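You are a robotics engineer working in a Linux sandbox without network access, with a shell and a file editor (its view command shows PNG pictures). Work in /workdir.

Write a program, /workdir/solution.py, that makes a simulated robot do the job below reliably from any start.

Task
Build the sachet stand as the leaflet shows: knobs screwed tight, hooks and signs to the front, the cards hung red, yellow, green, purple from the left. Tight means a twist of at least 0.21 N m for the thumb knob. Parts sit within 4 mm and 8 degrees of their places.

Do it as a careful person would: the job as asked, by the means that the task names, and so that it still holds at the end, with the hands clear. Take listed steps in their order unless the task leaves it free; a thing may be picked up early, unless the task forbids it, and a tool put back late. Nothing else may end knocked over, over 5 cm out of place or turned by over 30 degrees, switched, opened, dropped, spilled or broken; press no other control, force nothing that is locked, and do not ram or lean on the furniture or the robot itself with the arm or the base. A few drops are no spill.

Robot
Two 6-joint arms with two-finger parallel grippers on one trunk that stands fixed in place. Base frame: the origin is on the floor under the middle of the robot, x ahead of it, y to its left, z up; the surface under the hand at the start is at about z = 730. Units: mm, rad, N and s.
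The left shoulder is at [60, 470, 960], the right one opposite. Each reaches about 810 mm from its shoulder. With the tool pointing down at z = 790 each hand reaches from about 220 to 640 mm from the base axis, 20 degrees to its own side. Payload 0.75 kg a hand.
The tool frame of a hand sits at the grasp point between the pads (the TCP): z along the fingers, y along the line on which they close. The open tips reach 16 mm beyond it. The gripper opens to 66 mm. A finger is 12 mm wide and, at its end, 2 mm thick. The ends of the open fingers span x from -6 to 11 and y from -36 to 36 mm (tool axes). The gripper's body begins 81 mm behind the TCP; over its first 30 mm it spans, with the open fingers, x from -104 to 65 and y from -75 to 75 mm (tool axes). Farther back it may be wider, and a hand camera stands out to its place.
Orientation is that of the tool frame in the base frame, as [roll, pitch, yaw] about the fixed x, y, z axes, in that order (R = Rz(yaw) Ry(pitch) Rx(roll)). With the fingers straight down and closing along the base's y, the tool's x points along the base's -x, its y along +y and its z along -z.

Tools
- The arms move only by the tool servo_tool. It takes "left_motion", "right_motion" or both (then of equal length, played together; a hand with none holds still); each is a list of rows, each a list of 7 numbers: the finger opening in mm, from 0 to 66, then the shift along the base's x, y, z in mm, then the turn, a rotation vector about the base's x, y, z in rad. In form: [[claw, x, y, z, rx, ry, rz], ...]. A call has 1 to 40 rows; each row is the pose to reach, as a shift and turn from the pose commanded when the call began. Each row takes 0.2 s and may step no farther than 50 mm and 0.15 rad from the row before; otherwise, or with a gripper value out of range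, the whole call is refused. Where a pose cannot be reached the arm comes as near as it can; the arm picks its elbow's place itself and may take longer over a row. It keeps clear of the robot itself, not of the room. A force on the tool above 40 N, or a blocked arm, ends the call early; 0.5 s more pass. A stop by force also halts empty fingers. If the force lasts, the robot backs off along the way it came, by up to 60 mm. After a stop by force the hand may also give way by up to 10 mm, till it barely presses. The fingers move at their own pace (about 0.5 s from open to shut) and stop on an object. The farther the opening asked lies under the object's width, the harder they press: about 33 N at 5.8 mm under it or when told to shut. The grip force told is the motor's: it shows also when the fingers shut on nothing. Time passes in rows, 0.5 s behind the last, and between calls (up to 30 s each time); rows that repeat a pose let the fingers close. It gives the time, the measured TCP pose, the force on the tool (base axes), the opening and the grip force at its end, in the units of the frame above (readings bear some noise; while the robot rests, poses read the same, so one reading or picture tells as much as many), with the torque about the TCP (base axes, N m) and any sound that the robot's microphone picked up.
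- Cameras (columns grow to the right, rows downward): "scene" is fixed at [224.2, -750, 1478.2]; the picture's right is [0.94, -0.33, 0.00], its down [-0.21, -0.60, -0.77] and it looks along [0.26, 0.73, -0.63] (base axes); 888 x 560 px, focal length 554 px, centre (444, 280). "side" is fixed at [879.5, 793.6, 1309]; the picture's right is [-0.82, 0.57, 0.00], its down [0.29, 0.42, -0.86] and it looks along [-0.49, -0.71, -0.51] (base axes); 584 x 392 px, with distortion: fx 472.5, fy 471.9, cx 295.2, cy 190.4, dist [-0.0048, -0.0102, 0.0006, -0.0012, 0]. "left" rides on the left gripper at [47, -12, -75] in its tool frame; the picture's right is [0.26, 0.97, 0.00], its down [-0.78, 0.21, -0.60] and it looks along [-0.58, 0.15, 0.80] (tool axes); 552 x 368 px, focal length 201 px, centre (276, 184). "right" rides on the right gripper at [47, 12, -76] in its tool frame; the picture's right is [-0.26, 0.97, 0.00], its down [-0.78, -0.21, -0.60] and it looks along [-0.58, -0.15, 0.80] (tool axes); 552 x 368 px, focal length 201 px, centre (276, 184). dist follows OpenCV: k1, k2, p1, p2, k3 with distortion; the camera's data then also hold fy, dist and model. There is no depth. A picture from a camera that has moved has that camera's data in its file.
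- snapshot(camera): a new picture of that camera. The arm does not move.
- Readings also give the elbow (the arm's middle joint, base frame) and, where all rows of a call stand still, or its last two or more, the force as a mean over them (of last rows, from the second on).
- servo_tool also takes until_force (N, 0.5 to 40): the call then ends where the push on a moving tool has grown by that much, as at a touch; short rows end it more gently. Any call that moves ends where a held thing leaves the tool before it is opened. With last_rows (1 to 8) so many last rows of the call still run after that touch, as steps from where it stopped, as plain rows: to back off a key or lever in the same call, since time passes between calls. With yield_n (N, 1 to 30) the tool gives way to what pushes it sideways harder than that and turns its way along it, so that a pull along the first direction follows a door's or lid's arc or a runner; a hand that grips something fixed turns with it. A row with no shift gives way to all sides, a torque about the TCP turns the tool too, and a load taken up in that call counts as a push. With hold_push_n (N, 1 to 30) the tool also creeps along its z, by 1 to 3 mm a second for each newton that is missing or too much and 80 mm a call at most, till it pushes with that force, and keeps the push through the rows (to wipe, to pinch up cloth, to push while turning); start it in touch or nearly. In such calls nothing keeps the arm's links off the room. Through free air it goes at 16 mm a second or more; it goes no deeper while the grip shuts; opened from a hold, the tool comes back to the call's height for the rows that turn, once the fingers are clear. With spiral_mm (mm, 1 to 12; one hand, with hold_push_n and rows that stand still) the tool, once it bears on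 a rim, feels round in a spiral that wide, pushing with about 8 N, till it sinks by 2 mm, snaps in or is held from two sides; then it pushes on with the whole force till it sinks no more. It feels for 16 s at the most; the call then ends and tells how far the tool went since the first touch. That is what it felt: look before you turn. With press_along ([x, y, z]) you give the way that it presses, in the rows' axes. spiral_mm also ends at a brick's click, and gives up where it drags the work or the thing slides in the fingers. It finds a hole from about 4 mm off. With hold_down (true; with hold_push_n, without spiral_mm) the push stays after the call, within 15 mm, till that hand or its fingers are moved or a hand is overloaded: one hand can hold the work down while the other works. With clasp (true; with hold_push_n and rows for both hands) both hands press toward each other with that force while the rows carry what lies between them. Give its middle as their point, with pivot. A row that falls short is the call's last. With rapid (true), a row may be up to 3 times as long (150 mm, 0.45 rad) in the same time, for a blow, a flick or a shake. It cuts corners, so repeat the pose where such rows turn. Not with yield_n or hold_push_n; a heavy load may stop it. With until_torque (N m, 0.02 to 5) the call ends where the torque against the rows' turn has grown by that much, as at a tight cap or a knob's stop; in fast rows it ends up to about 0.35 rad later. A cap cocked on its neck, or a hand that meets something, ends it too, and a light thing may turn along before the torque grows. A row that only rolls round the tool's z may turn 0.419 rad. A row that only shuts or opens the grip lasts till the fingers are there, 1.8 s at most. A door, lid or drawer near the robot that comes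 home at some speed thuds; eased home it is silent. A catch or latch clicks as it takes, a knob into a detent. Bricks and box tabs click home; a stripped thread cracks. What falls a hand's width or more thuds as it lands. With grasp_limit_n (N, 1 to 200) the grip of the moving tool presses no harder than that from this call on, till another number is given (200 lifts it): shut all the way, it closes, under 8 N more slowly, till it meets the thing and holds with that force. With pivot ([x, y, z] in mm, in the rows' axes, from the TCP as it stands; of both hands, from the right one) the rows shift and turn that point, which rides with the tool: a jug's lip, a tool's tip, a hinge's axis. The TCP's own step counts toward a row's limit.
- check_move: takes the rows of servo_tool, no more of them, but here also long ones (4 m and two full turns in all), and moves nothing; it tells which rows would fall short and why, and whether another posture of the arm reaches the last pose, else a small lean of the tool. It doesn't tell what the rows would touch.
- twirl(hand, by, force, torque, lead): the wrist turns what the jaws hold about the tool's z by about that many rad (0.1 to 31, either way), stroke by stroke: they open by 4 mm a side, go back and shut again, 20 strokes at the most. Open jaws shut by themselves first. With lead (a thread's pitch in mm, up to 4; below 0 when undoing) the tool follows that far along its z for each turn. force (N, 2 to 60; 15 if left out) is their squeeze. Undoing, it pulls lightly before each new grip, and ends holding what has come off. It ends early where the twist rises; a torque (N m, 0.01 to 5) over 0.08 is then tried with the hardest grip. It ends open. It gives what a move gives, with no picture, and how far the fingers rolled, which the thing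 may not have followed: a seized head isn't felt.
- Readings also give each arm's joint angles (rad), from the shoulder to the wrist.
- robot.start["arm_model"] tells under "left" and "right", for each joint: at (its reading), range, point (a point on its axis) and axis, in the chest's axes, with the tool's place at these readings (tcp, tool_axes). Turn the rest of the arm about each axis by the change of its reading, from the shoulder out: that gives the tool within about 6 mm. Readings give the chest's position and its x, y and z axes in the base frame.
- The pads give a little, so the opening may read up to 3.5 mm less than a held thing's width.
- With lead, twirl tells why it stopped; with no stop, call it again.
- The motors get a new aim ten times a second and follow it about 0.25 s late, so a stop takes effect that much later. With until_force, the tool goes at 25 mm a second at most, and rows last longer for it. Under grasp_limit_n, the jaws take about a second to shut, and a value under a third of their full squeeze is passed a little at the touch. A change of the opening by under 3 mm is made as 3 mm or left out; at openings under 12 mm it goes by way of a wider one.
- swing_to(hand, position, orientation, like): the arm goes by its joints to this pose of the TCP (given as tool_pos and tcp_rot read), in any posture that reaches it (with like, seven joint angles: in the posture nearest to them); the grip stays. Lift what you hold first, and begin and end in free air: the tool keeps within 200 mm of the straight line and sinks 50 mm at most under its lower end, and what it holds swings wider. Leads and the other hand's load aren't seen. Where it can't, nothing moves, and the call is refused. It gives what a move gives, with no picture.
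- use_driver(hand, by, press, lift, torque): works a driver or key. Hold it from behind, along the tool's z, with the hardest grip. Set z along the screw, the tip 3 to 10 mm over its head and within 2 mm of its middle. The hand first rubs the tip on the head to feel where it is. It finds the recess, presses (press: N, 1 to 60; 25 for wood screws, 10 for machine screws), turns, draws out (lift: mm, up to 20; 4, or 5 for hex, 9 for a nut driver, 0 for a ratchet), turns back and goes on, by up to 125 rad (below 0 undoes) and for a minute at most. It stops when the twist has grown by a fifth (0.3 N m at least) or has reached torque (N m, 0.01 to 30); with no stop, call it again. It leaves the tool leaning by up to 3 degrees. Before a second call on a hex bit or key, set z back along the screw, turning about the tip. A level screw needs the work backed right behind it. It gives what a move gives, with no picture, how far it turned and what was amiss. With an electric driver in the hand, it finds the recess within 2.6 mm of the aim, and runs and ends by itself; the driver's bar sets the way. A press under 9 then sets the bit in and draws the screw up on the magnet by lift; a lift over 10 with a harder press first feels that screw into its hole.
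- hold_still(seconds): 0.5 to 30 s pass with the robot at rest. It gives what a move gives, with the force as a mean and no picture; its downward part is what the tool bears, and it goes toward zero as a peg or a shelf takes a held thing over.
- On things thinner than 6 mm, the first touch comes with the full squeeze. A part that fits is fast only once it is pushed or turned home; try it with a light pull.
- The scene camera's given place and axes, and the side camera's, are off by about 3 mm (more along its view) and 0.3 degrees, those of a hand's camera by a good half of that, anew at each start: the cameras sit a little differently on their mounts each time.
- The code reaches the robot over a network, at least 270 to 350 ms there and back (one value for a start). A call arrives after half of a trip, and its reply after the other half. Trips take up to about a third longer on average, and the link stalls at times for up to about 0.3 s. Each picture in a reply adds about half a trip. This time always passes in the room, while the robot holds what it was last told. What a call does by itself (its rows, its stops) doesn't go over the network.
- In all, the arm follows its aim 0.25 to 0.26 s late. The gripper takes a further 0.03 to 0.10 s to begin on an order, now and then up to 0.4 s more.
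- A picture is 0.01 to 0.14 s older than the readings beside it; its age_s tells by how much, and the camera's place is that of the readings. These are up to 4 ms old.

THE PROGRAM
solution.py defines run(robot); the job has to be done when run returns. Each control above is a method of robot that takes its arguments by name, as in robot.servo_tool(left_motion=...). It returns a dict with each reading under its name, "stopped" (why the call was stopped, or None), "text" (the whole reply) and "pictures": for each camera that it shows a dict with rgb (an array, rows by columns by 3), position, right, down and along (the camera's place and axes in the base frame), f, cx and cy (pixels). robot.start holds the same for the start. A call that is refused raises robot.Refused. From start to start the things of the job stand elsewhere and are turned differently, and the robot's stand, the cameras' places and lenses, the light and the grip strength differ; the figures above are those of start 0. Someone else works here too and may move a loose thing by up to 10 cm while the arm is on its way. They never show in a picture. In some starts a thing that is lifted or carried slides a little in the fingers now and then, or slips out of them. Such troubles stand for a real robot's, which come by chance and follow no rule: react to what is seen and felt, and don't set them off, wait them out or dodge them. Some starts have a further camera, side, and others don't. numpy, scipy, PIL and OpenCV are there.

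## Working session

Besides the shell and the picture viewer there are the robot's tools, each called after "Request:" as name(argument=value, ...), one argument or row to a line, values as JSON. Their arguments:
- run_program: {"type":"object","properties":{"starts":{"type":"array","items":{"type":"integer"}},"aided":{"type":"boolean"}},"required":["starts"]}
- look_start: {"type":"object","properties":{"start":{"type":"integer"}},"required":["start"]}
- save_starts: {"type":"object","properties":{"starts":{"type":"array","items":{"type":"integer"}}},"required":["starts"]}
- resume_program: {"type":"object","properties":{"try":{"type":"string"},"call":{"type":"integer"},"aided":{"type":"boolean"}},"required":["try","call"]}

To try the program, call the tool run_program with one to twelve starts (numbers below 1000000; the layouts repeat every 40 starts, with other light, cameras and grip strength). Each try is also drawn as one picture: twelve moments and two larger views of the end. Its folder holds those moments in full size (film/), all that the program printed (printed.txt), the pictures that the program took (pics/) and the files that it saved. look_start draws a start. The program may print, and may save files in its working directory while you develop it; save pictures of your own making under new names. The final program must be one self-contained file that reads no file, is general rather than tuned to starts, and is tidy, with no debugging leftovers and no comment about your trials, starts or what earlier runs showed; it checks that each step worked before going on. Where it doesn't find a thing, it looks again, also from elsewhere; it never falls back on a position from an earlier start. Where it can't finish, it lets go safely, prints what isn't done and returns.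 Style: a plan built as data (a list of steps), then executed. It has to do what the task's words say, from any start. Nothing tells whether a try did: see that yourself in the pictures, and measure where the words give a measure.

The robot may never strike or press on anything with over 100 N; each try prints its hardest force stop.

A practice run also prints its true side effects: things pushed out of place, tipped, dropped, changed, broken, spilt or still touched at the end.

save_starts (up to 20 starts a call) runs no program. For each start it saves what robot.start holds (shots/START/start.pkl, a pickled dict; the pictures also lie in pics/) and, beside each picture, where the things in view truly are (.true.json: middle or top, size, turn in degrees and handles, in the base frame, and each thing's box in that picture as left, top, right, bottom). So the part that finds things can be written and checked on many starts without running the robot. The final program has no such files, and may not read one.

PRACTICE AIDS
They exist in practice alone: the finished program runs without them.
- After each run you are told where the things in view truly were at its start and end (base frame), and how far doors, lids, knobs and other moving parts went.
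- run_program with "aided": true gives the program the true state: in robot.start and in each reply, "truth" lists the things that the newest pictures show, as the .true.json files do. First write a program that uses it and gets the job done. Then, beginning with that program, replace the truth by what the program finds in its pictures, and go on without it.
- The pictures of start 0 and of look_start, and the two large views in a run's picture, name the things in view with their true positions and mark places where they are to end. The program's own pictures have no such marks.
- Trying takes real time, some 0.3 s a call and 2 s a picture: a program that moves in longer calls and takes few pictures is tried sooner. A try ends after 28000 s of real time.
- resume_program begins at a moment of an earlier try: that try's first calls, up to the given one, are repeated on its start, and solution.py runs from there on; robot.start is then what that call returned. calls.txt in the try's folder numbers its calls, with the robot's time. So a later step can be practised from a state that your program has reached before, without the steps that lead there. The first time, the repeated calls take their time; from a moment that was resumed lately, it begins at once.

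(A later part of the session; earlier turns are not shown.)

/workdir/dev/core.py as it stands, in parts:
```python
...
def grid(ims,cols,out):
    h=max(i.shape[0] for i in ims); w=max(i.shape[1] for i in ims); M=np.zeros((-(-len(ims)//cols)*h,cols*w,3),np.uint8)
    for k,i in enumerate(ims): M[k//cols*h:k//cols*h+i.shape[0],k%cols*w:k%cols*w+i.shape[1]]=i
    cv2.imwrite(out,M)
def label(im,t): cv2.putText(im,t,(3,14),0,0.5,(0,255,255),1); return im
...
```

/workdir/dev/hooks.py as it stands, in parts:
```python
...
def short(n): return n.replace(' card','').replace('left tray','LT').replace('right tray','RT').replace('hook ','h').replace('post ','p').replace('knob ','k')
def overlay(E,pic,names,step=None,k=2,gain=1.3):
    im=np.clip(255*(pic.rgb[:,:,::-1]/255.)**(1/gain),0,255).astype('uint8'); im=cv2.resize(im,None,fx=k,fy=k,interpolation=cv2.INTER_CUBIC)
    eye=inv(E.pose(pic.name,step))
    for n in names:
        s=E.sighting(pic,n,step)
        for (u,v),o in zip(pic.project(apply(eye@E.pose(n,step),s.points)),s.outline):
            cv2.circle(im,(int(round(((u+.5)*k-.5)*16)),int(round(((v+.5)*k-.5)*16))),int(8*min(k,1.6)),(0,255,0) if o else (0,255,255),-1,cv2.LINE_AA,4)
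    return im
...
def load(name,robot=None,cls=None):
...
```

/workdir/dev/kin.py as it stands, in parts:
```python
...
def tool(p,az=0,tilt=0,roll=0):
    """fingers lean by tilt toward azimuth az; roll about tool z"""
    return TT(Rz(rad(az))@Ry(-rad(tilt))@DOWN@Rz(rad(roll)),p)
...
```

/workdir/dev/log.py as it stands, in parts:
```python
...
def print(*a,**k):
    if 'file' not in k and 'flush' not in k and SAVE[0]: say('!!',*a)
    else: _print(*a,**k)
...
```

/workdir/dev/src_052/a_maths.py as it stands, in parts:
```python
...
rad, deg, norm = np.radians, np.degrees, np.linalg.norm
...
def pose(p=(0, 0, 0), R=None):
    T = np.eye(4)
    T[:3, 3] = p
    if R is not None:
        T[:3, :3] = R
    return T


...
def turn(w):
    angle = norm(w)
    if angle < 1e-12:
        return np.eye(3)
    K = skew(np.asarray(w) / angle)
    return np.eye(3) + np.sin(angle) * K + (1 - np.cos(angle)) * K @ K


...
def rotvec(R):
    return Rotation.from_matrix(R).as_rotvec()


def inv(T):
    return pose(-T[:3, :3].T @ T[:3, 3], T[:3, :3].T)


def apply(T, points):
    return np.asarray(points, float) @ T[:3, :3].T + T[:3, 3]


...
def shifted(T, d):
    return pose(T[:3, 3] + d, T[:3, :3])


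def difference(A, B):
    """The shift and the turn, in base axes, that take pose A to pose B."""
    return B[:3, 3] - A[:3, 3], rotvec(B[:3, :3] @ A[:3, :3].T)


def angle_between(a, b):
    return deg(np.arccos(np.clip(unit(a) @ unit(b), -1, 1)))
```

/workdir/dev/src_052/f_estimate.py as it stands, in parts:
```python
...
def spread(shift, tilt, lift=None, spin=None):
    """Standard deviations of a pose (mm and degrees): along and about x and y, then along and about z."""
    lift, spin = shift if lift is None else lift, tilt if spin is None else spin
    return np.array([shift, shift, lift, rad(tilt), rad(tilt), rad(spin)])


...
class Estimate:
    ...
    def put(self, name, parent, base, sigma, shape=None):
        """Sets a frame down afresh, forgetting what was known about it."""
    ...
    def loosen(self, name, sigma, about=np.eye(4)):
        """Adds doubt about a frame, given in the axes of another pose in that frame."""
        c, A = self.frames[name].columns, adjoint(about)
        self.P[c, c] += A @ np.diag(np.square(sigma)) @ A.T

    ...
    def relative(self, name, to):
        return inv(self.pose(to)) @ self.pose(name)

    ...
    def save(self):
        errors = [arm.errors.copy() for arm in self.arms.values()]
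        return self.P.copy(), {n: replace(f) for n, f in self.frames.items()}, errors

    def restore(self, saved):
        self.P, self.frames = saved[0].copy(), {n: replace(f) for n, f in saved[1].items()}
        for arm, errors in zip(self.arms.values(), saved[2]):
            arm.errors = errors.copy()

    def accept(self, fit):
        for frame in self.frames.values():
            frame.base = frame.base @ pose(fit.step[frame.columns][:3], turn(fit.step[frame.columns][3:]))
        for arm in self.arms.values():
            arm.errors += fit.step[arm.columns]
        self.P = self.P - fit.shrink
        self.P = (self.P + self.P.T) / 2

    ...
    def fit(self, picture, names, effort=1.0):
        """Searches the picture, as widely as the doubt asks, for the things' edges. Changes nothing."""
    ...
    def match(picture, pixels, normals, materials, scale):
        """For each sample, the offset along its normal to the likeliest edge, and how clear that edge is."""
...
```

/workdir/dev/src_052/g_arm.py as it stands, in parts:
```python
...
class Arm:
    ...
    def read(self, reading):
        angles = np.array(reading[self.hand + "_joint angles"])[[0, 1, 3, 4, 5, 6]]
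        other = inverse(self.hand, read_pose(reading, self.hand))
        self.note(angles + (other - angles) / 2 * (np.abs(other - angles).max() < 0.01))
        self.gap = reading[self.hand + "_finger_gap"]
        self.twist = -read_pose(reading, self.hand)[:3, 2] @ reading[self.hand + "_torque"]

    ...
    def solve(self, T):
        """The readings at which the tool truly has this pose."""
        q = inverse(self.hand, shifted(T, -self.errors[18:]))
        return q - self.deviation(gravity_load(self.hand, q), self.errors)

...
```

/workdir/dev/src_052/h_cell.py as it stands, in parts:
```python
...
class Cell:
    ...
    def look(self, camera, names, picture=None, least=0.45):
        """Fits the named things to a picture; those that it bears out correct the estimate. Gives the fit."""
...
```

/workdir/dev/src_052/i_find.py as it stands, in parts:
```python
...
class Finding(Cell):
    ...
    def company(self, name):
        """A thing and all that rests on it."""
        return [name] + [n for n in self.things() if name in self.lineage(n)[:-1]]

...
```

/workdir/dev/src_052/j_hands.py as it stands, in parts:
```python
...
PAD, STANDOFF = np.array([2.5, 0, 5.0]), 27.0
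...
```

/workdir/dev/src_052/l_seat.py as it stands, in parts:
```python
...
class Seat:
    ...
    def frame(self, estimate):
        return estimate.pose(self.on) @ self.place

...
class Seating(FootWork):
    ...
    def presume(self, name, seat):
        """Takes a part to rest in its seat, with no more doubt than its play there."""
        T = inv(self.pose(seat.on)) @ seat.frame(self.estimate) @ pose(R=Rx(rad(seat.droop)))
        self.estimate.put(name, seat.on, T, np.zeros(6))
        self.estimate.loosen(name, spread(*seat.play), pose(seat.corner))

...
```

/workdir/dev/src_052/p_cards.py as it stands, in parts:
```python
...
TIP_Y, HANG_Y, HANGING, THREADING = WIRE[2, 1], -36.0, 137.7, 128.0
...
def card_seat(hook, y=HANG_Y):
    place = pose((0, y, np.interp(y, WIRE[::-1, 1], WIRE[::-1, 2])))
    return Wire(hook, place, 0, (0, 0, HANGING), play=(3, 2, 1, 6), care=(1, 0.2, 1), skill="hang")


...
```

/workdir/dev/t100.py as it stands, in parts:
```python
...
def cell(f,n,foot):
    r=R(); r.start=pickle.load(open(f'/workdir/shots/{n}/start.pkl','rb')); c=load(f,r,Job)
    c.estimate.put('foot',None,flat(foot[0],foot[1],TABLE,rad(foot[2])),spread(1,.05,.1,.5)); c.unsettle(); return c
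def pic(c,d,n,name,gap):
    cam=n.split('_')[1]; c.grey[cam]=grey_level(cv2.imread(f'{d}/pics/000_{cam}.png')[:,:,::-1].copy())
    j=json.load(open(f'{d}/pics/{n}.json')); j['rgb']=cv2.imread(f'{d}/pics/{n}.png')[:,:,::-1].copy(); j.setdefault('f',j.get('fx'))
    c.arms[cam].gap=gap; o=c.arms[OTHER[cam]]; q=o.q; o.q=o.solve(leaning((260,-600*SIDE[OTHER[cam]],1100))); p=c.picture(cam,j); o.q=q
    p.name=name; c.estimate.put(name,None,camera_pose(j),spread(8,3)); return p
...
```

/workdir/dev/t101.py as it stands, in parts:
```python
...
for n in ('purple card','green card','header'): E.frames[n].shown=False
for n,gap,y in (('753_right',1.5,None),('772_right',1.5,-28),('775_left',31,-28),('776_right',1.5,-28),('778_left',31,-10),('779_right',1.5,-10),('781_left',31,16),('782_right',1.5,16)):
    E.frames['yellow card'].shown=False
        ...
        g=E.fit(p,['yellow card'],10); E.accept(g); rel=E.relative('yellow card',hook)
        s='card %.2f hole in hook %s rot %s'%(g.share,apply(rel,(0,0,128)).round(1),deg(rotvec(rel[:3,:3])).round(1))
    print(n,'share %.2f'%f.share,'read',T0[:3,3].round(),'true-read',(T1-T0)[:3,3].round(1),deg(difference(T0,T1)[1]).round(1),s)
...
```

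View /workdir/v/a.png

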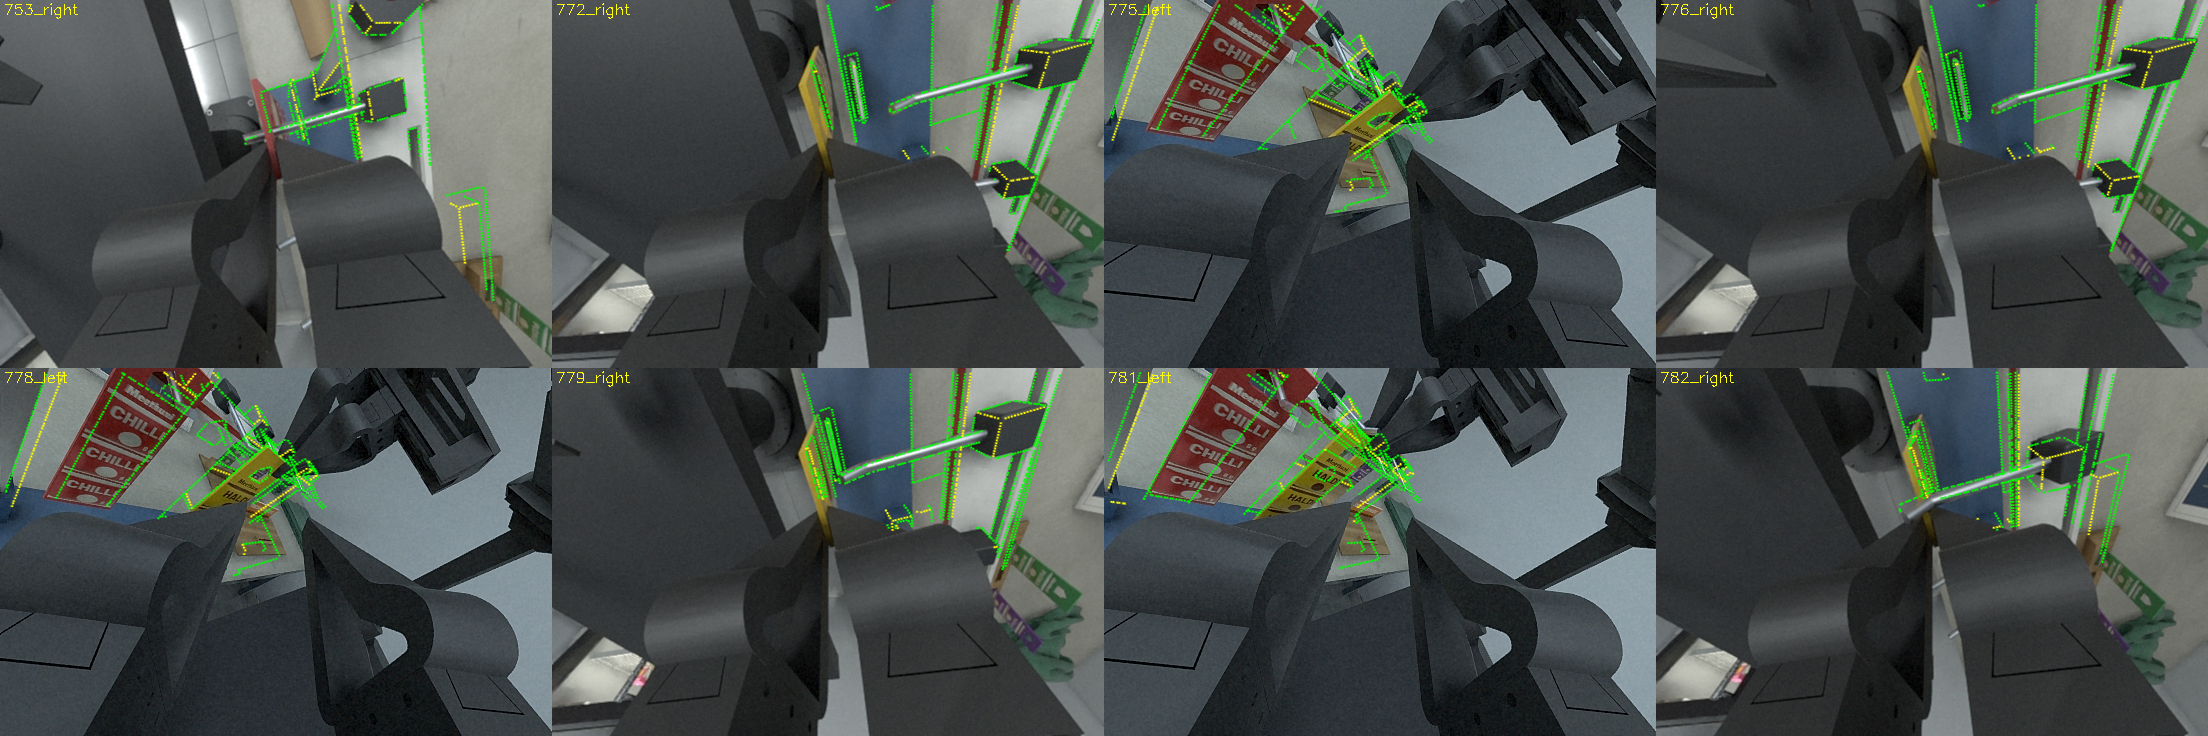

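```bash
cd /workdir/dev; cat > t101b.py <<'E'
exec(open('/workdir/dev/t100.py').read().split("if __name__=='__main__'")[0])
d='/workdir/runs/052_start101'; c=cell('/workdir/runs/046_start60/s17.pkl',21,(324,-52,-88)); ims=[]
E=c.estimate
for n in ('purple card','green card','header','yellow card'): E.frames[n].shown=False
c.presume('red card',c.seats['red card'])
for n in ('750_left','752_left','759_left','775_left','781_left','788_left'):
    if not os.path.exists(f'{d}/pics/{n}.png'): continue
    b=E.save(); p=pic(c,d,n,'view 0',31); T0=c.pose('view 0'); names=c.company('foot')
    E.loosen('view 0',spread(8,4)); f=max((E.fit(p,names,12) for _ in range(4)),key=lambda f:f.merit); E.accept(f); f=c.look('view 0',names,p); T1=c.pose('view 0')
    j=json.load(open(f'{d}/pics/{n}.json'))
    print(n,'share %.2f'%f.share,'read',T0[:3,3].round(),'true-read',(T1-T0)[:3,3].round(1),deg(difference(T0,T1)[1]).round(1),j.get('age_s'),{short(k):(round(f.support[k],2),v) for k,v in f.counts.items() if v>4})
    print('  q',deg(c.arms['left'].solve(T0@inv(E.frames['left'].base))).round())
    ims.append(label(overlay(E,p,names,k=1.4),n)); E.restore(b)
grid(ims,3,'/workdir/v/a.png')
E
python3 t101b.py 2>&1 | tail -20; cat ../src/g_arm.py | head -120
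```

```text
752_left share 0.71 read [ 170.  180. 1008.] true-read [-2.4  0.4  3.7] [ 2.2 -6.5 -7.6] 0.041 {'foot': (0.84, 100), 'plate': (0.91, 33), 'red': (0.64, 99), 'p1': (0.97, 75), 'p2': (1.0, 5), 'h1': (0.44, 59), 'h2': (0.9, 31), 'h3': (0.74, 43), 'h4': (0.58, 44), 'k1': (0.7, 10), 'k2': (0.45, 85), 'bar': (0.72, 148)}
  q [ 83. -11. 133. -78.  31.  55.]
759_left share 0.84 read [ 170.  181. 1007.] true-read [-1.8 -6.3  5.5] [ 2.8 -6.3 -7.4] 0.023 {'foot': (0.89, 98), 'plate': (0.97, 33), 'red': (0.75, 95), 'p1': (0.97, 75), 'h1': (0.83, 57), 'h2': (0.71, 35), 'h3': (0.95, 44), 'h4': (0.75, 51), 'k1': (0.58, 15), 'k2': (0.86, 79), 'bar': (0.84, 150)}
  q [ 83. -11. 133. -78.  31.  55.]
775_left share 0.56 read [ 187.  129. 1005.] true-read [-14.6 -17.6   9.1] [ 2.5 -4.4 -7.6] 0.041 {'foot': (0.73, 57), 'red': (0.69, 143), 'p1': (0.72, 35), 'p2': (0.13, 31), 'h1': (0.84, 37), 'h2': (0.47, 47), 'h3': (0.59, 64), 'h4': (0.64, 88), 'k1': (0.35, 26), 'bar': (0.41, 193)}
  q [  90.   14.  131. -119.   63.   15.]
781_left share 0.52 read [ 186.  129. 1005.] true-read [-19.  -23.8  16.1] [ 4.6 -4.4 -6.9] 0.021 {'foot': (0.82, 54), 'red': (0.42, 137), 'p1': (0.97, 35), 'p2': (1.0, 42), 'h1': (0.49, 31), 'h2': (0.59, 45), 'h3': (0.43, 65), 'h4': (0.51, 79), 'k1': (0.49, 30), 'bar': (0.36, 223)}
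  q [  90.   14.  131. -119.   63.   15.]
788_left share 0.55 read [ 186.  129. 1005.] true-read [-15.9 -20.5  11.1] [ 2.8 -4.3 -7.1] 0.016 {'foot': (0.75, 49), 'red': (0.54, 143), 'p1': (1.0, 34), 'p2': (0.08, 30), 'h1': (0.6, 35), 'h2': (0.62, 47), 'h3': (0.65, 66), 'h4': (0.36, 87), 'k1': (0.49, 26), 'bar': (0.53, 187)}
  q [  90.   14.  131. -119.   63.   15.]


# ---------------------------------------------------------------- one arm: its errors and its friction

OFFSET_DOUBT = rad([1.3, 1.3, 1.6, 3, 3, 3])
FLEX_DOUBT = rad([0, 1.0, 1.0, 0.8, 0.8, 0])
WANDER = rad([0.22, 0.22, 0.28, 0.5, 0.5, 0.5])
USUAL_FRICTION = rad([[0, 0, 0.15, 0], [0, 0, 0.3, 0.8], [0, 0, 0.2, 0.2], [0, 0, 0.15, 0], [0, 0, 0.17, 0], [0, 0, 0.1, 0]])
FRICTION_DOUBT = rad([[.04, 0, .07, 0], [.15, .8, .15, .5], [.12, .5, .1, .15],
                      [.06, .25, .07, 0], [.08, .25, .07, 0], [.05, 0, .05, 0]])
SLIP = rad(0.17)
STIFFNESS = 1000.0 * np.array([150, 140, 150, 55, 60, 14])


def read_pose(reading, hand):
    return pose(reading[hand + "_tool_pos"], Rotation.from_euler("xyz", reading[hand + "_tcp_rot"]).as_matrix())


def camera_pose(data):
    return pose(data["position"], Rotation.from_matrix(np.c_[data["right"], data["down"], data["along"]]).as_matrix())


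class Arm:
    """The readings q are off from the true joint angles by errors that the pictures bring to light.

    A moving joint comes to rest short of its command by its sag, plus or minus its play. Both have a fixed part and
    one that grows with the load, and all four are learnt.
    """

    def __init__(self, hand, estimate, start):
        self.hand, self.tool, self.estimate = hand, hand + " tool", estimate
        self.columns = estimate.grow(np.r_[OFFSET_DOUBT, FLEX_DOUBT, WANDER, 1.5, 1.5, 1.5])
        self.errors = np.zeros(21)
        estimate.arms[self.tool] = self
        self.q, self.load = None, None
        self.read(start)
        self.command, self.in_step = read_pose(start, hand), False
        self.opening, self.held, self.taken, self.grasp = min(self.gap, 66.0), None, None, 0.0
        self.friction, self.friction_doubt = USUAL_FRICTION.copy(), np.array([np.diag(d ** 2) for d in FRICTION_DOUBT])
        self.doubt_sag(0.6)

    def read(self, reading):
        angles = np.array(reading[self.hand + "_joint angles"])[[0, 1, 3, 4, 5, 6]]
        other = inverse(self.hand, read_pose(reading, self.hand))
        self.note(angles + (other - angles) / 2 * (np.abs(other - angles).max() < 0.01))
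        self.gap = reading[self.hand + "_finger_gap"]
        self.twist = -read_pose(reading, self.hand)[:3, 2] @ reading[self.hand + "_torque"]

    def note(self, q):
        """Takes a new reading; the farther the joints went, the less is known of their passing errors."""
        if self.q is not None:
            way = np.abs(q - self.q)
            keep = np.exp(-(way.sum() / 6 + way) / 1.2 - 0.04 * np.minimum(way / rad(0.5), 1) - 0.002)
            rows, P = slice(self.columns.start + 12, self.columns.start + 18), self.estimate.P
            P[rows] *= keep[:, None]
            P[:, rows] *= keep
            P[rows, rows] += np.diag(WANDER ** 2 * (1 - keep ** 2))
            self.errors[12:18] *= keep
        self.q, self.load = q, gravity_load(self.hand, q)

    def deviation(self, load, errors):
        return errors[:6] + errors[6:12] * load + errors[12:18]

    def true_pose(self, step=None):
        errors = self.errors if step is None else self.errors + step[self.columns]
        return shifted(forward(self.hand, self.q + self.deviation(self.load, errors)), errors[18:])

    def twists(self):
        J = jacobian(self.hand, self.q + self.deviation(self.load, self.errors), -self.errors[18:])
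        return np.hstack([J, J * self.load, J, np.eye(6)[:, :3]])

    def solve(self, T):
        """The readings at which the tool truly has this pose."""
        q = inverse(self.hand, shifted(T, -self.errors[18:]))
        return q - self.deviation(gravity_load(self.hand, q), self.errors)

    def pose_at(self, q):
        return shifted(forward(self.hand, q + self.deviation(gravity_load(self.hand, q), self.errors)), self.errors[18:])

    def boxes(self, q, gap):
        """The room that the arm truly takes at these readings; the gripper's boxes come first."""
        upper, fore, tool = links(self.hand, q + self.deviation(self.load, self.errors))[:3]
        parts = [placed(tool, gripper_boxes(gap)), placed(fore, FOREARM_BOXES), placed(upper, UPPER_ARM_BOXES)]
        if self.held:
            parts.append(placed(tool @ self.estimate.relative(self.held, self.tool), SHAPES[self.held].boxes))
        return placed(pose(self.errors[18:]), np.concatenate(parts))

    def lead(self, q, way=0.0):
        """How far beyond these readings the command must lie for joints that go this way; for no way, to hold still."""
        load = gravity_load(self.hand, q)
        sag, loaded_sag, play, loaded_play = self.friction.T
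        return sag + loaded_sag * load + way * np.maximum(play + loaded_play * np.abs(load), rad(0.04))

    def pressing(self, point, force):
        """What to add to the joint commands for a point of the tool to press with this force."""
        return jacobian(self.hand, self.q, apply(forward(self.hand, self.q), point))[:3].T @ force / STIFFNESS

    def doubt_sag(self, degrees):
        """Forgets the fixed part of the sag, which also stands for any error in the command that is on record."""
        self.friction[:, 0], self.friction_doubt[:, 0], self.friction_doubt[:, :, 0] = 0, 0, 0
        self.friction_doubt[:, 0, 0] = FRICTION_DOUBT[:, 0] ** 2 + rad(degrees) ** 2

    def commands(self, path):
        """Joint commands under which the readings follow a path, and the way each joint was going at its end."""
        commands, way = [], np.zeros(6)
        steps = np.diff(path, axis=0, prepend=[self.q])
        moving = np.abs(steps).sum(0) > 0.6 * SLIP
        for q, step in zip(path, steps):
            way = np.where(moving & (np.abs(step) > 1e-5), np.sign(step), way)
            commands.append(q + self.lead(q, way))
        return commands, way

    def learn(self, before, command, way):
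        """Corrects the friction figures by where a free move came to rest."""
        travel = self.q - before
        way = np.where((way == 0) & (np.abs(travel) > 0.4 * SLIP), np.sign(travel), way)
        drift = min(np.abs(travel).sum(), 1) * (1 if self.in_step else 5) + 0.15
        for j in range(6):
            C = self.friction_doubt[j] + np.diag([drift * FRICTION_DOUBT[j, 0], 0, 0.2 * FRICTION_DOUBT[j, 2], 0]) ** 2
            a = np.array([1, self.load[j], way[j], way[j] * abs(self.load[j])])
```

View /workdir/v/a.png

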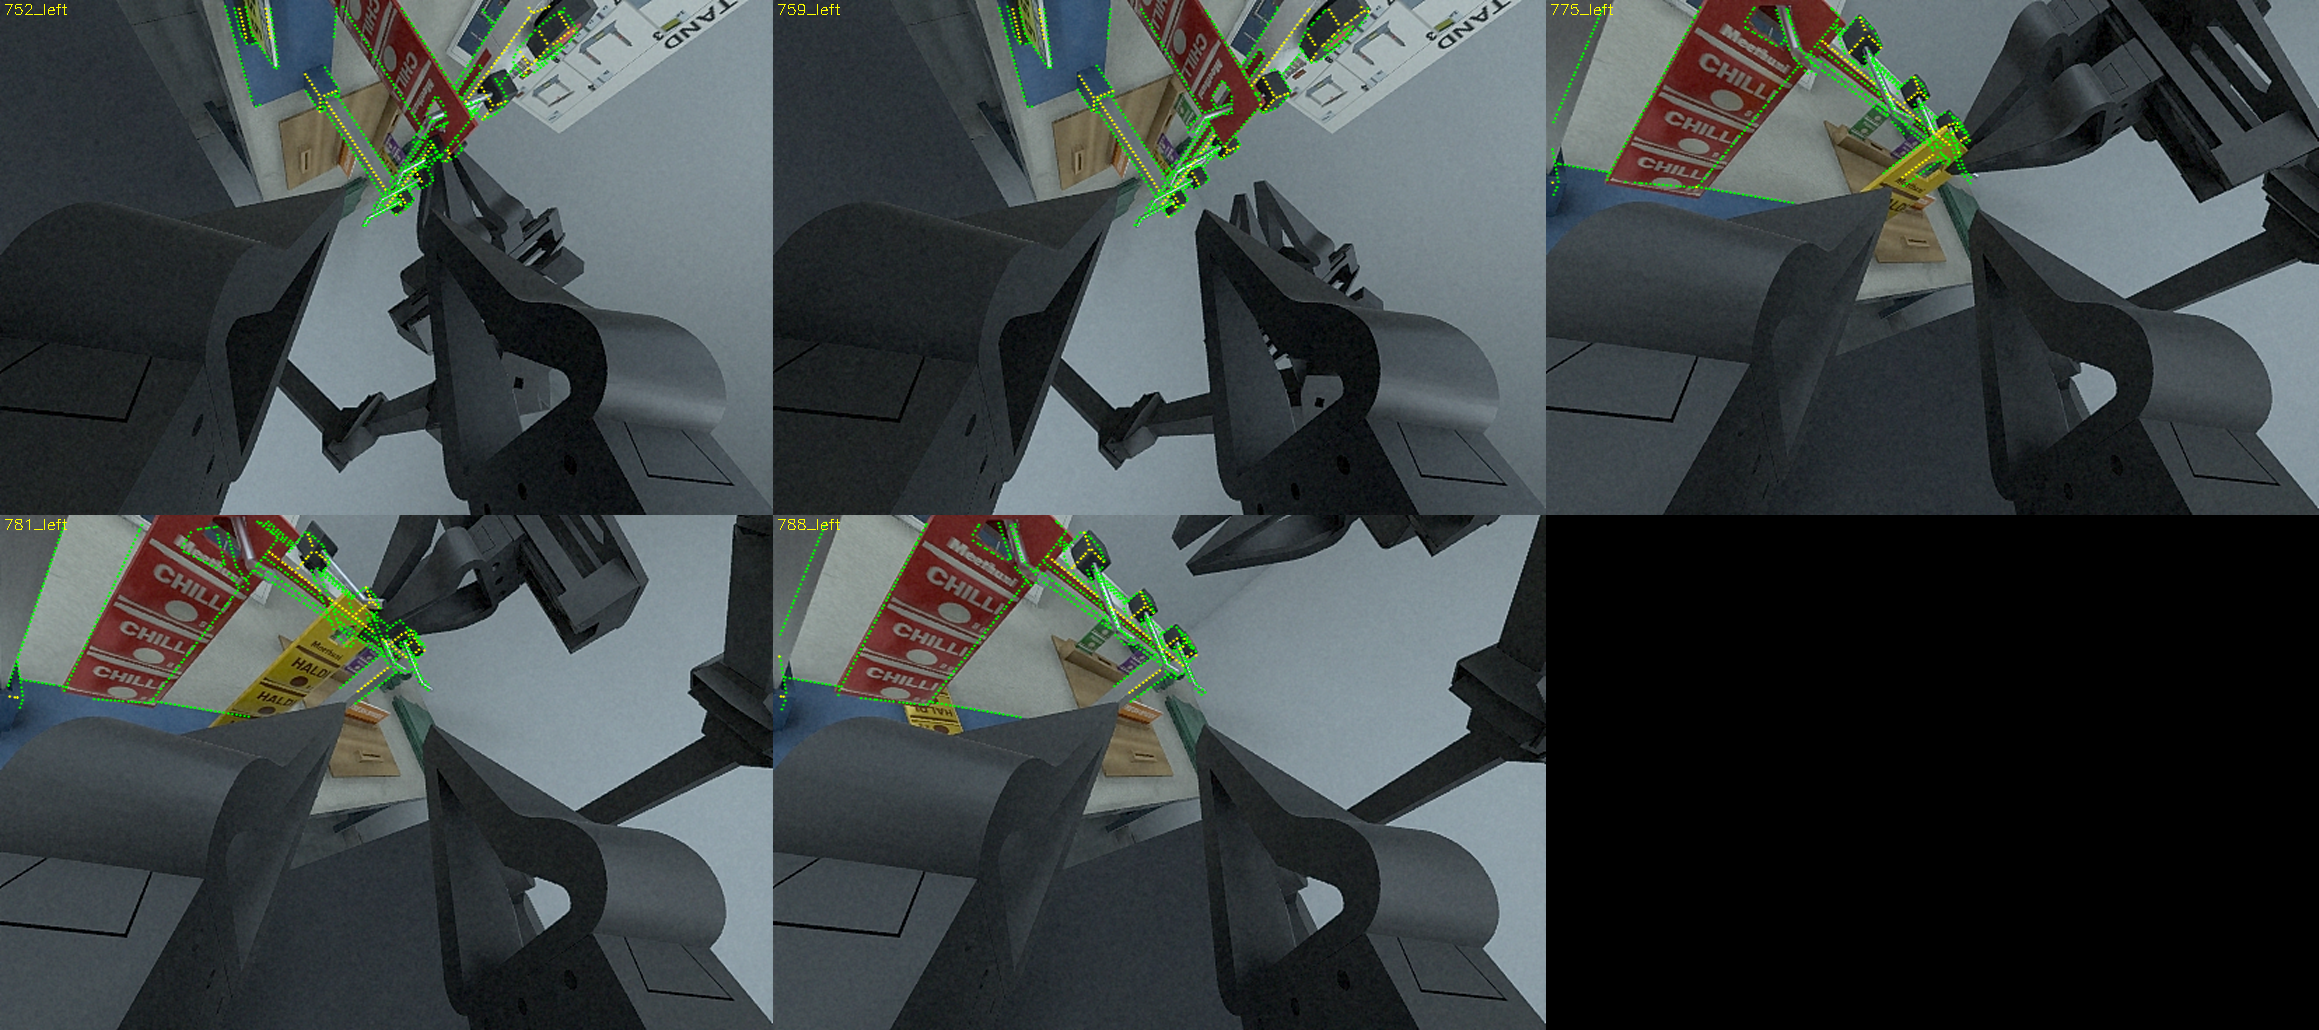

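```bash
cd /workdir/dev; cat > t101c.py <<'E'
exec(open('/workdir/dev/t100.py').read().split("if __name__=='__main__'")[0])
d='/workdir/runs/052_start101'; c=cell('/workdir/runs/046_start60/s17.pkl',21,(324,-52,-88)); ims=[]
E=c.estimate
for n in ('purple card','green card','header','yellow card'): E.frames[n].shown=False
c.presume('red card',c.seats['red card'])
rng=np.random.default_rng(0)
for n in ('788_left','775_left'):
    b=E.save(); p=pic(c,d,n,'view 0',31); T0=c.pose('view 0'); names=c.company('foot'); res=[]
    for k in range(60):
        T=T0.copy(); T[:3,3]+=rng.normal(0,12,3); T[:3,:3]=turn(rad(rng.normal([2,-4,-6],3.5)))@T[:3,:3]
        E.put('view 0',None,T,spread(6,2)); f=E.fit(p,names,2); res.append((f.share,E.pose('view 0',f.step),T,f))
    res.sort(key=lambda r:-r[0])
    for s,T1,T,f in res[:3]: print(n,'share %.2f'%s,'true-read',(T1-T0)[:3,3].round(1),deg(difference(T0,T1)[1]).round(1),{short(k):(round(f.support[k],2),v) for k,v in f.counts.items() if v>4})
    s,T1,T,f=res[0]; E.put('view 0',None,T,spread(6,2)); E.accept(f)
    ims.append(label(overlay(E,p,names,k=2),n)); E.restore(b)
grid(ims,2,'/workdir/v/a.png')
E
python3 t101c.py 2>&1 | tail -20; grep -n "LIMITS\|RANGE" ../src/b_kinematics.py | head -5
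```

```text
788_left share 0.86 true-read [-17.1 -16.    5.5] [ 2.9 -5.3 -7.4] {'foot': (0.87, 52), 'red': (0.92, 147), 'p1': (1.0, 39), 'p2': (1.0, 36), 'h1': (0.9, 30), 'h2': (0.79, 48), 'h3': (0.82, 62), 'h4': (0.87, 82), 'k1': (0.62, 28), 'bar': (0.8, 190)}
788_left share 0.85 true-read [-19.  -15.4   5.1] [ 2.9 -5.4 -7.3] {'foot': (0.86, 51), 'red': (0.89, 138), 'p1': (1.0, 36), 'p2': (1.0, 32), 'h1': (0.81, 31), 'h2': (0.9, 48), 'h3': (0.79, 63), 'h4': (0.86, 86), 'k1': (0.67, 23), 'bar': (0.81, 181)}
788_left share 0.85 true-read [-16.4 -16.3   6.2] [ 3.  -5.1 -7.3] {'foot': (0.79, 48), 'red': (0.9, 125), 'p1': (0.95, 39), 'p2': (0.95, 40), 'h1': (0.84, 32), 'h2': (0.88, 48), 'h3': (0.83, 65), 'h4': (0.87, 82), 'k1': (0.58, 24), 'bar': (0.81, 179)}
775_left share 0.79 true-read [-20.6 -20.3   5.9] [ 3.5 -5.6 -6.7] {'foot': (0.92, 40), 'red': (0.94, 126), 'p1': (0.65, 40), 'p2': (1.0, 40), 'h1': (0.75, 32), 'h2': (0.53, 49), 'h3': (0.71, 62), 'h4': (0.81, 91), 'k1': (0.45, 25), 'bar': (0.78, 168)}
775_left share 0.77 true-read [-14.9 -16.8   5.2] [ 2.8 -5.3 -8.2] {'foot': (0.93, 37), 'red': (0.84, 140), 'p1': (0.58, 36), 'p2': (1.0, 39), 'h1': (0.91, 33), 'h2': (0.58, 49), 'h3': (0.68, 65), 'h4': (0.78, 89), 'k1': (0.44, 24), 'bar': (0.78, 163)}
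775_left share 0.77 true-read [-15.9 -17.9  -1.3] [ 3.6 -7.7 -7.4] {'foot': (0.16, 15), 'red': (0.93, 134), 'p1': (0.62, 38), 'p2': (1.0, 42), 'h1': (0.87, 31), 'h2': (0.68, 45), 'h3': (0.82, 59), 'h4': (0.78, 82), 'k1': (0.42, 20), 'bar': (0.71, 174)}
```

View /workdir/v/a.png

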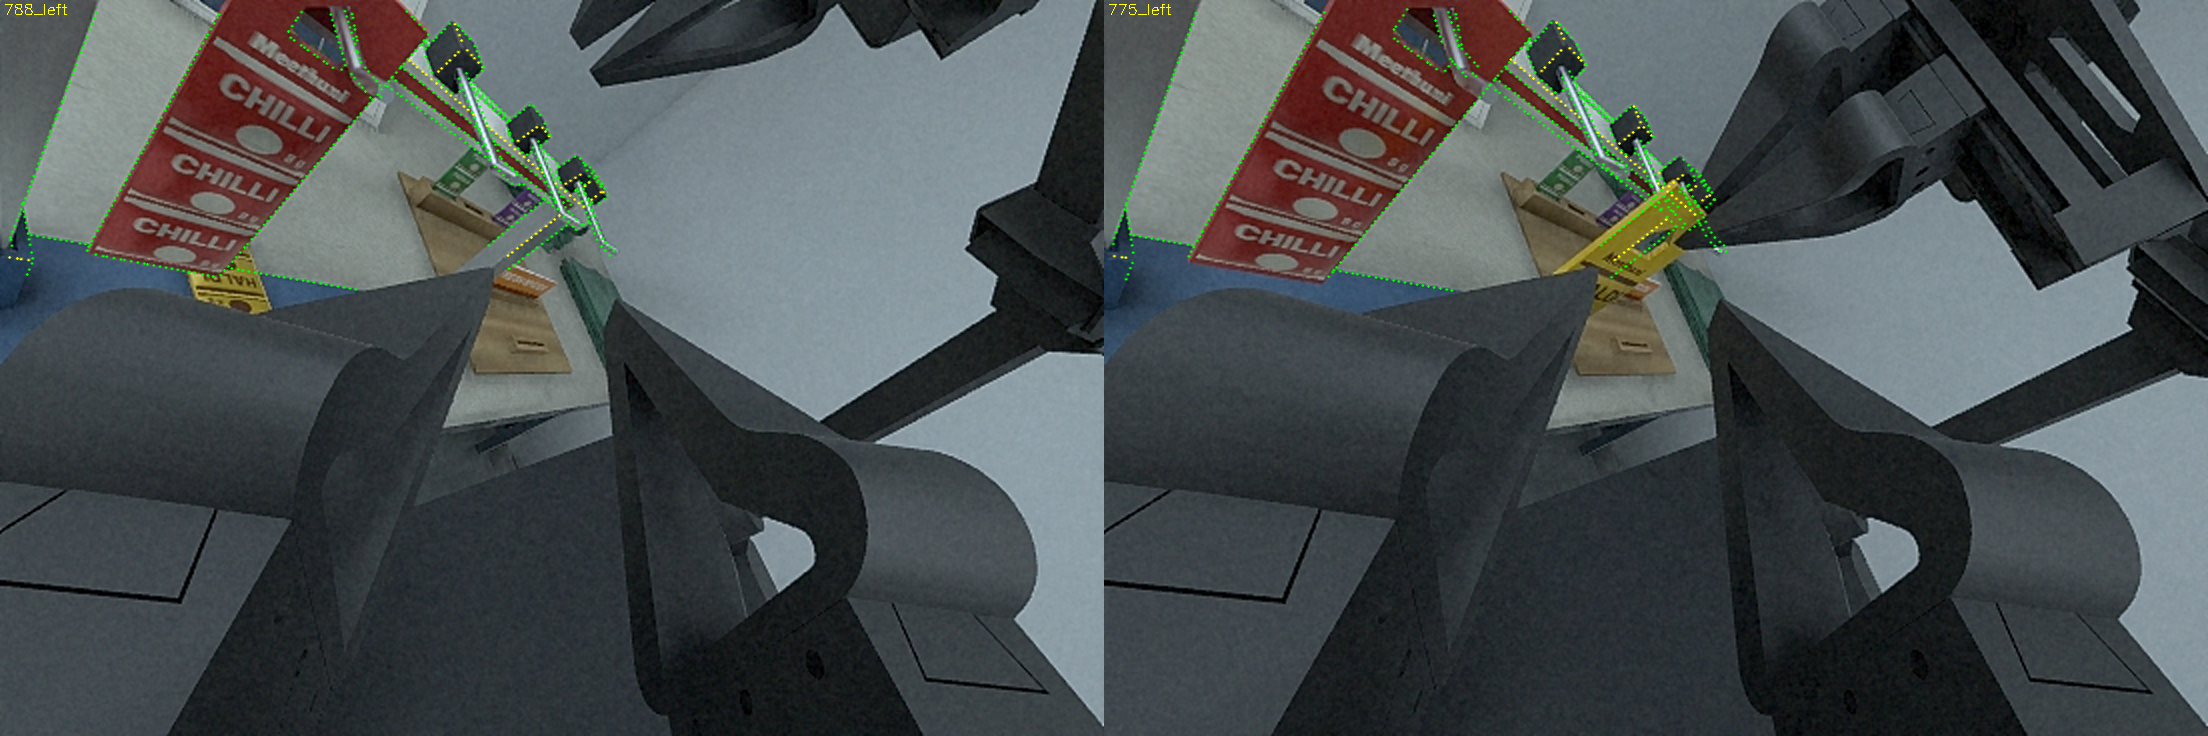

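```bash
cd /workdir; cat > dev/st4.py <<'E'
import re,glob,numpy as np,collections
rows=[]
for f in sorted(glob.glob('/workdir/runs/04[6-9]_*/log.txt')+glob.glob('/workdir/runs/050_*/log.txt')):
    L=open(f,errors='ignore').read().split('\n'); pend=[]; step=''
    for l in L:
        if '] ==' in l: step=l.split('==')[1].split()[0]
        m=re.match(r'\[(\d+) \d+\]   look (left|right) z([\d.]+) (.*) \(',l)
        if m:
            it=[(a,int(b),int(c)) for a,b,c in re.findall(r'(\w+):(\d+)/(\d+)',m[4])]; pend.append((int(m[1]),m[2],float(m[3]),it))
        m=re.match(r'\[(\d+) \d+\]   held (.*) in tool',l)
        if m:
            for call,cam,z,it in pend:
                n=sum(c for _,_,c in it)
                if call>=int(m[1])-3 and len(it)>1 and n>0: rows.append((f[14:25],call,cam,m[2],z,sum(b*c for _,b,c in it)/n,n,step))
            pend=[]
S=np.array([r[5] for r in rows if r[6]>100]); print(len(rows),len(S),np.percentile(S,[0.5,1,2,5,10,25,50]).round())
print('few',sum(r[6]<=100 for r in rows))
bad=collections.defaultdict(list)
for r in rows:
    if r[6]>100 and r[5]<58: bad[r[0],r[3],r[2]].append('%d:%.0f'%(r[1],r[5]))
for k,v in bad.items(): print(k,len(v),' '.join(v[:8]))
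E
python3 dev/st4.py
```

```text
3481 3441 [51. 53. 59. 69. 76. 82. 88.]
few 40
('046_start55', 'header', 'right') 2 944:57 959:51
('046_start59', 'header', 'left') 1 929:58
('046_start59', 'header', 'right') 3 958:54 963:52 968:52
('047_start67', 'post 1', 'left') 1 1086:58
('050_start92', 'hook 2', 'right') 45 632:56 661:54 666:51 671:51 679:54 684:51 689:53 697:51
('050_start92', 'hook 2', 'left') 3 715:58 735:53 788:58
```

```bash
cd /workdir/dev; cat > t101d.py <<'E'
exec(open('/workdir/dev/t100.py').read().split("if __name__=='__main__'")[0])
d='/workdir/runs/052_start101'; c=cell('/workdir/runs/046_start60/s17.pkl',21,(324,-52,-88)); ims=[]
E=c.estimate; hook=c.seats['yellow card'].on
for n in ('purple card','green card','header','yellow card'): E.frames[n].shown=False
c.presume('red card',c.seats['red card'])
rng=np.random.default_rng(0); names=[n for n in c.company('foot')]
p=pic(c,d,'788_left','view 0',31); T=c.pose('view 0'); T[:3,3]+=[-17.1,-16,5.5]; T[:3,:3]=turn(rad([2.9,-5.3,-7.4]))@T[:3,:3]; E.put('view 0',None,T,spread(2,.7))
for _ in range(2): f=c.look('view 0',names,p)
print(f.share); W=c.pose('view 0')
for n,y,nr in (('775_left',-28,'776_right'),('778_left',-10,'779_right'),('781_left',16,'782_right')):
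    b=E.save(); p=pic(c,d,n,'view 0',31); E.put('view 0',None,W,spread(.3,.1)); 
    pr=pic(c,d,nr,'view 1',1.5); R0=c.pose('view 1'); T=R0.copy(); T[:3,3]+=[7,-4,0]; T[:3,:3]=turn(rad([-3,0.2,-2.6]))@T[:3,:3]; E.put('view 1',None,T,spread(2,.7)); fr=c.look('view 1',names,pr)
    res=[]
    for k in range(40):
        T=shifted(card_seat(hook,TIP_Y+y).frame(E),rng.normal([0,0,-5],[4,6,10]))
        E.put('yellow card',None,T,np.zeros(6)); E.loosen('yellow card',spread(3,3,4,2),pose((0,0,128))); s0=E.save()
        g=E.fit(p,['yellow card'],2); E.accept(g); h=E.fit(pr,['yellow card'],2); E.accept(h); res.append((g.share+h.share,g.share,h.share,E.save())); E.restore(s0)
    res.sort(key=lambda r:-r[0])
    for s,a,b_,st_ in res[2::-1]:
        E.restore(st_); rel=E.relative('yellow card',hook); tool=c.pose('view 1')@inv(E.frames['right'].base); ct=inv(c.pose('yellow card'))@tool@pose(PAD)
        print(n,'%.2f %.2f %.2f'%(fr.share,a,b_),'hole in hook',apply(rel,(0,0,128)).round(1),deg(rotvec(rel[:3,:3])).round(1),'pads on card',ct[:3,3].round(1),'lean %.0f'%angle_between(ct[:3,2],-Z))
    ims+=[label(overlay(E,p,['yellow card',hook],k=1.4),n),overlay(E,pr,['yellow card',hook],k=1.4)]; E.restore(b)
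grid(ims[::2]+ims[1::2],3,'/workdir/v/a.png')
E
python3 t101d.py 2>&1 | tail -20
```

```text
0.8565439616925067
775_left 0.83 0.81 0.87 hole in hook [   0.8 -100.7   -1.6] [-9.1 -2.6 -0.7] pads on card [  6.7  -5.  169.7] lean 5
775_left 0.83 0.81 0.87 hole in hook [   1.2 -100.9   -2.6] [-9.1 -2.3 -1.1] pads on card [  6.2  -4.8 170.8] lean 5
775_left 0.83 0.87 0.85 hole in hook [  -2.7 -103.3  -17.8] [-9.2 -1.4 -0.9] pads on card [  9.8  -4.9 186.2] lean 5
778_left 0.78 0.94 0.69 hole in hook [  2.5 -81.2 -25.2] [-7.3  2.  -2.2] pads on card [  9.   -2.9 185. ] lean 7
778_left 0.78 0.97 0.67 hole in hook [  3.1 -80.  -25.2] [-7.8  1.3 -3. ] pads on card [  9.2  -4.5 184.6] lean 7
778_left 0.78 0.95 0.73 hole in hook [  4.  -81.2 -25. ] [-7.3  2.  -2.1] pads on card [  7.6  -3.  184.7] lean 7
781_left 0.56 0.88 0.56 hole in hook [ -0.6 -54.1   4.4] [-4.2 -0.4 -0.6] pads on card [ 13.7  -1.3 149.4] lean 3
781_left 0.56 0.89 0.56 hole in hook [  0.7 -54.2   4. ] [-4.1 -0.6 -0.7] pads on card [ 12.7  -1.2 149.8] lean 3
781_left 0.56 0.89 0.59 hole in hook [  3.1 -59.3 -38.5] [-7.6  1.9  0.1] pads on card [  5.5  -3.1 192.9] lean 7
```

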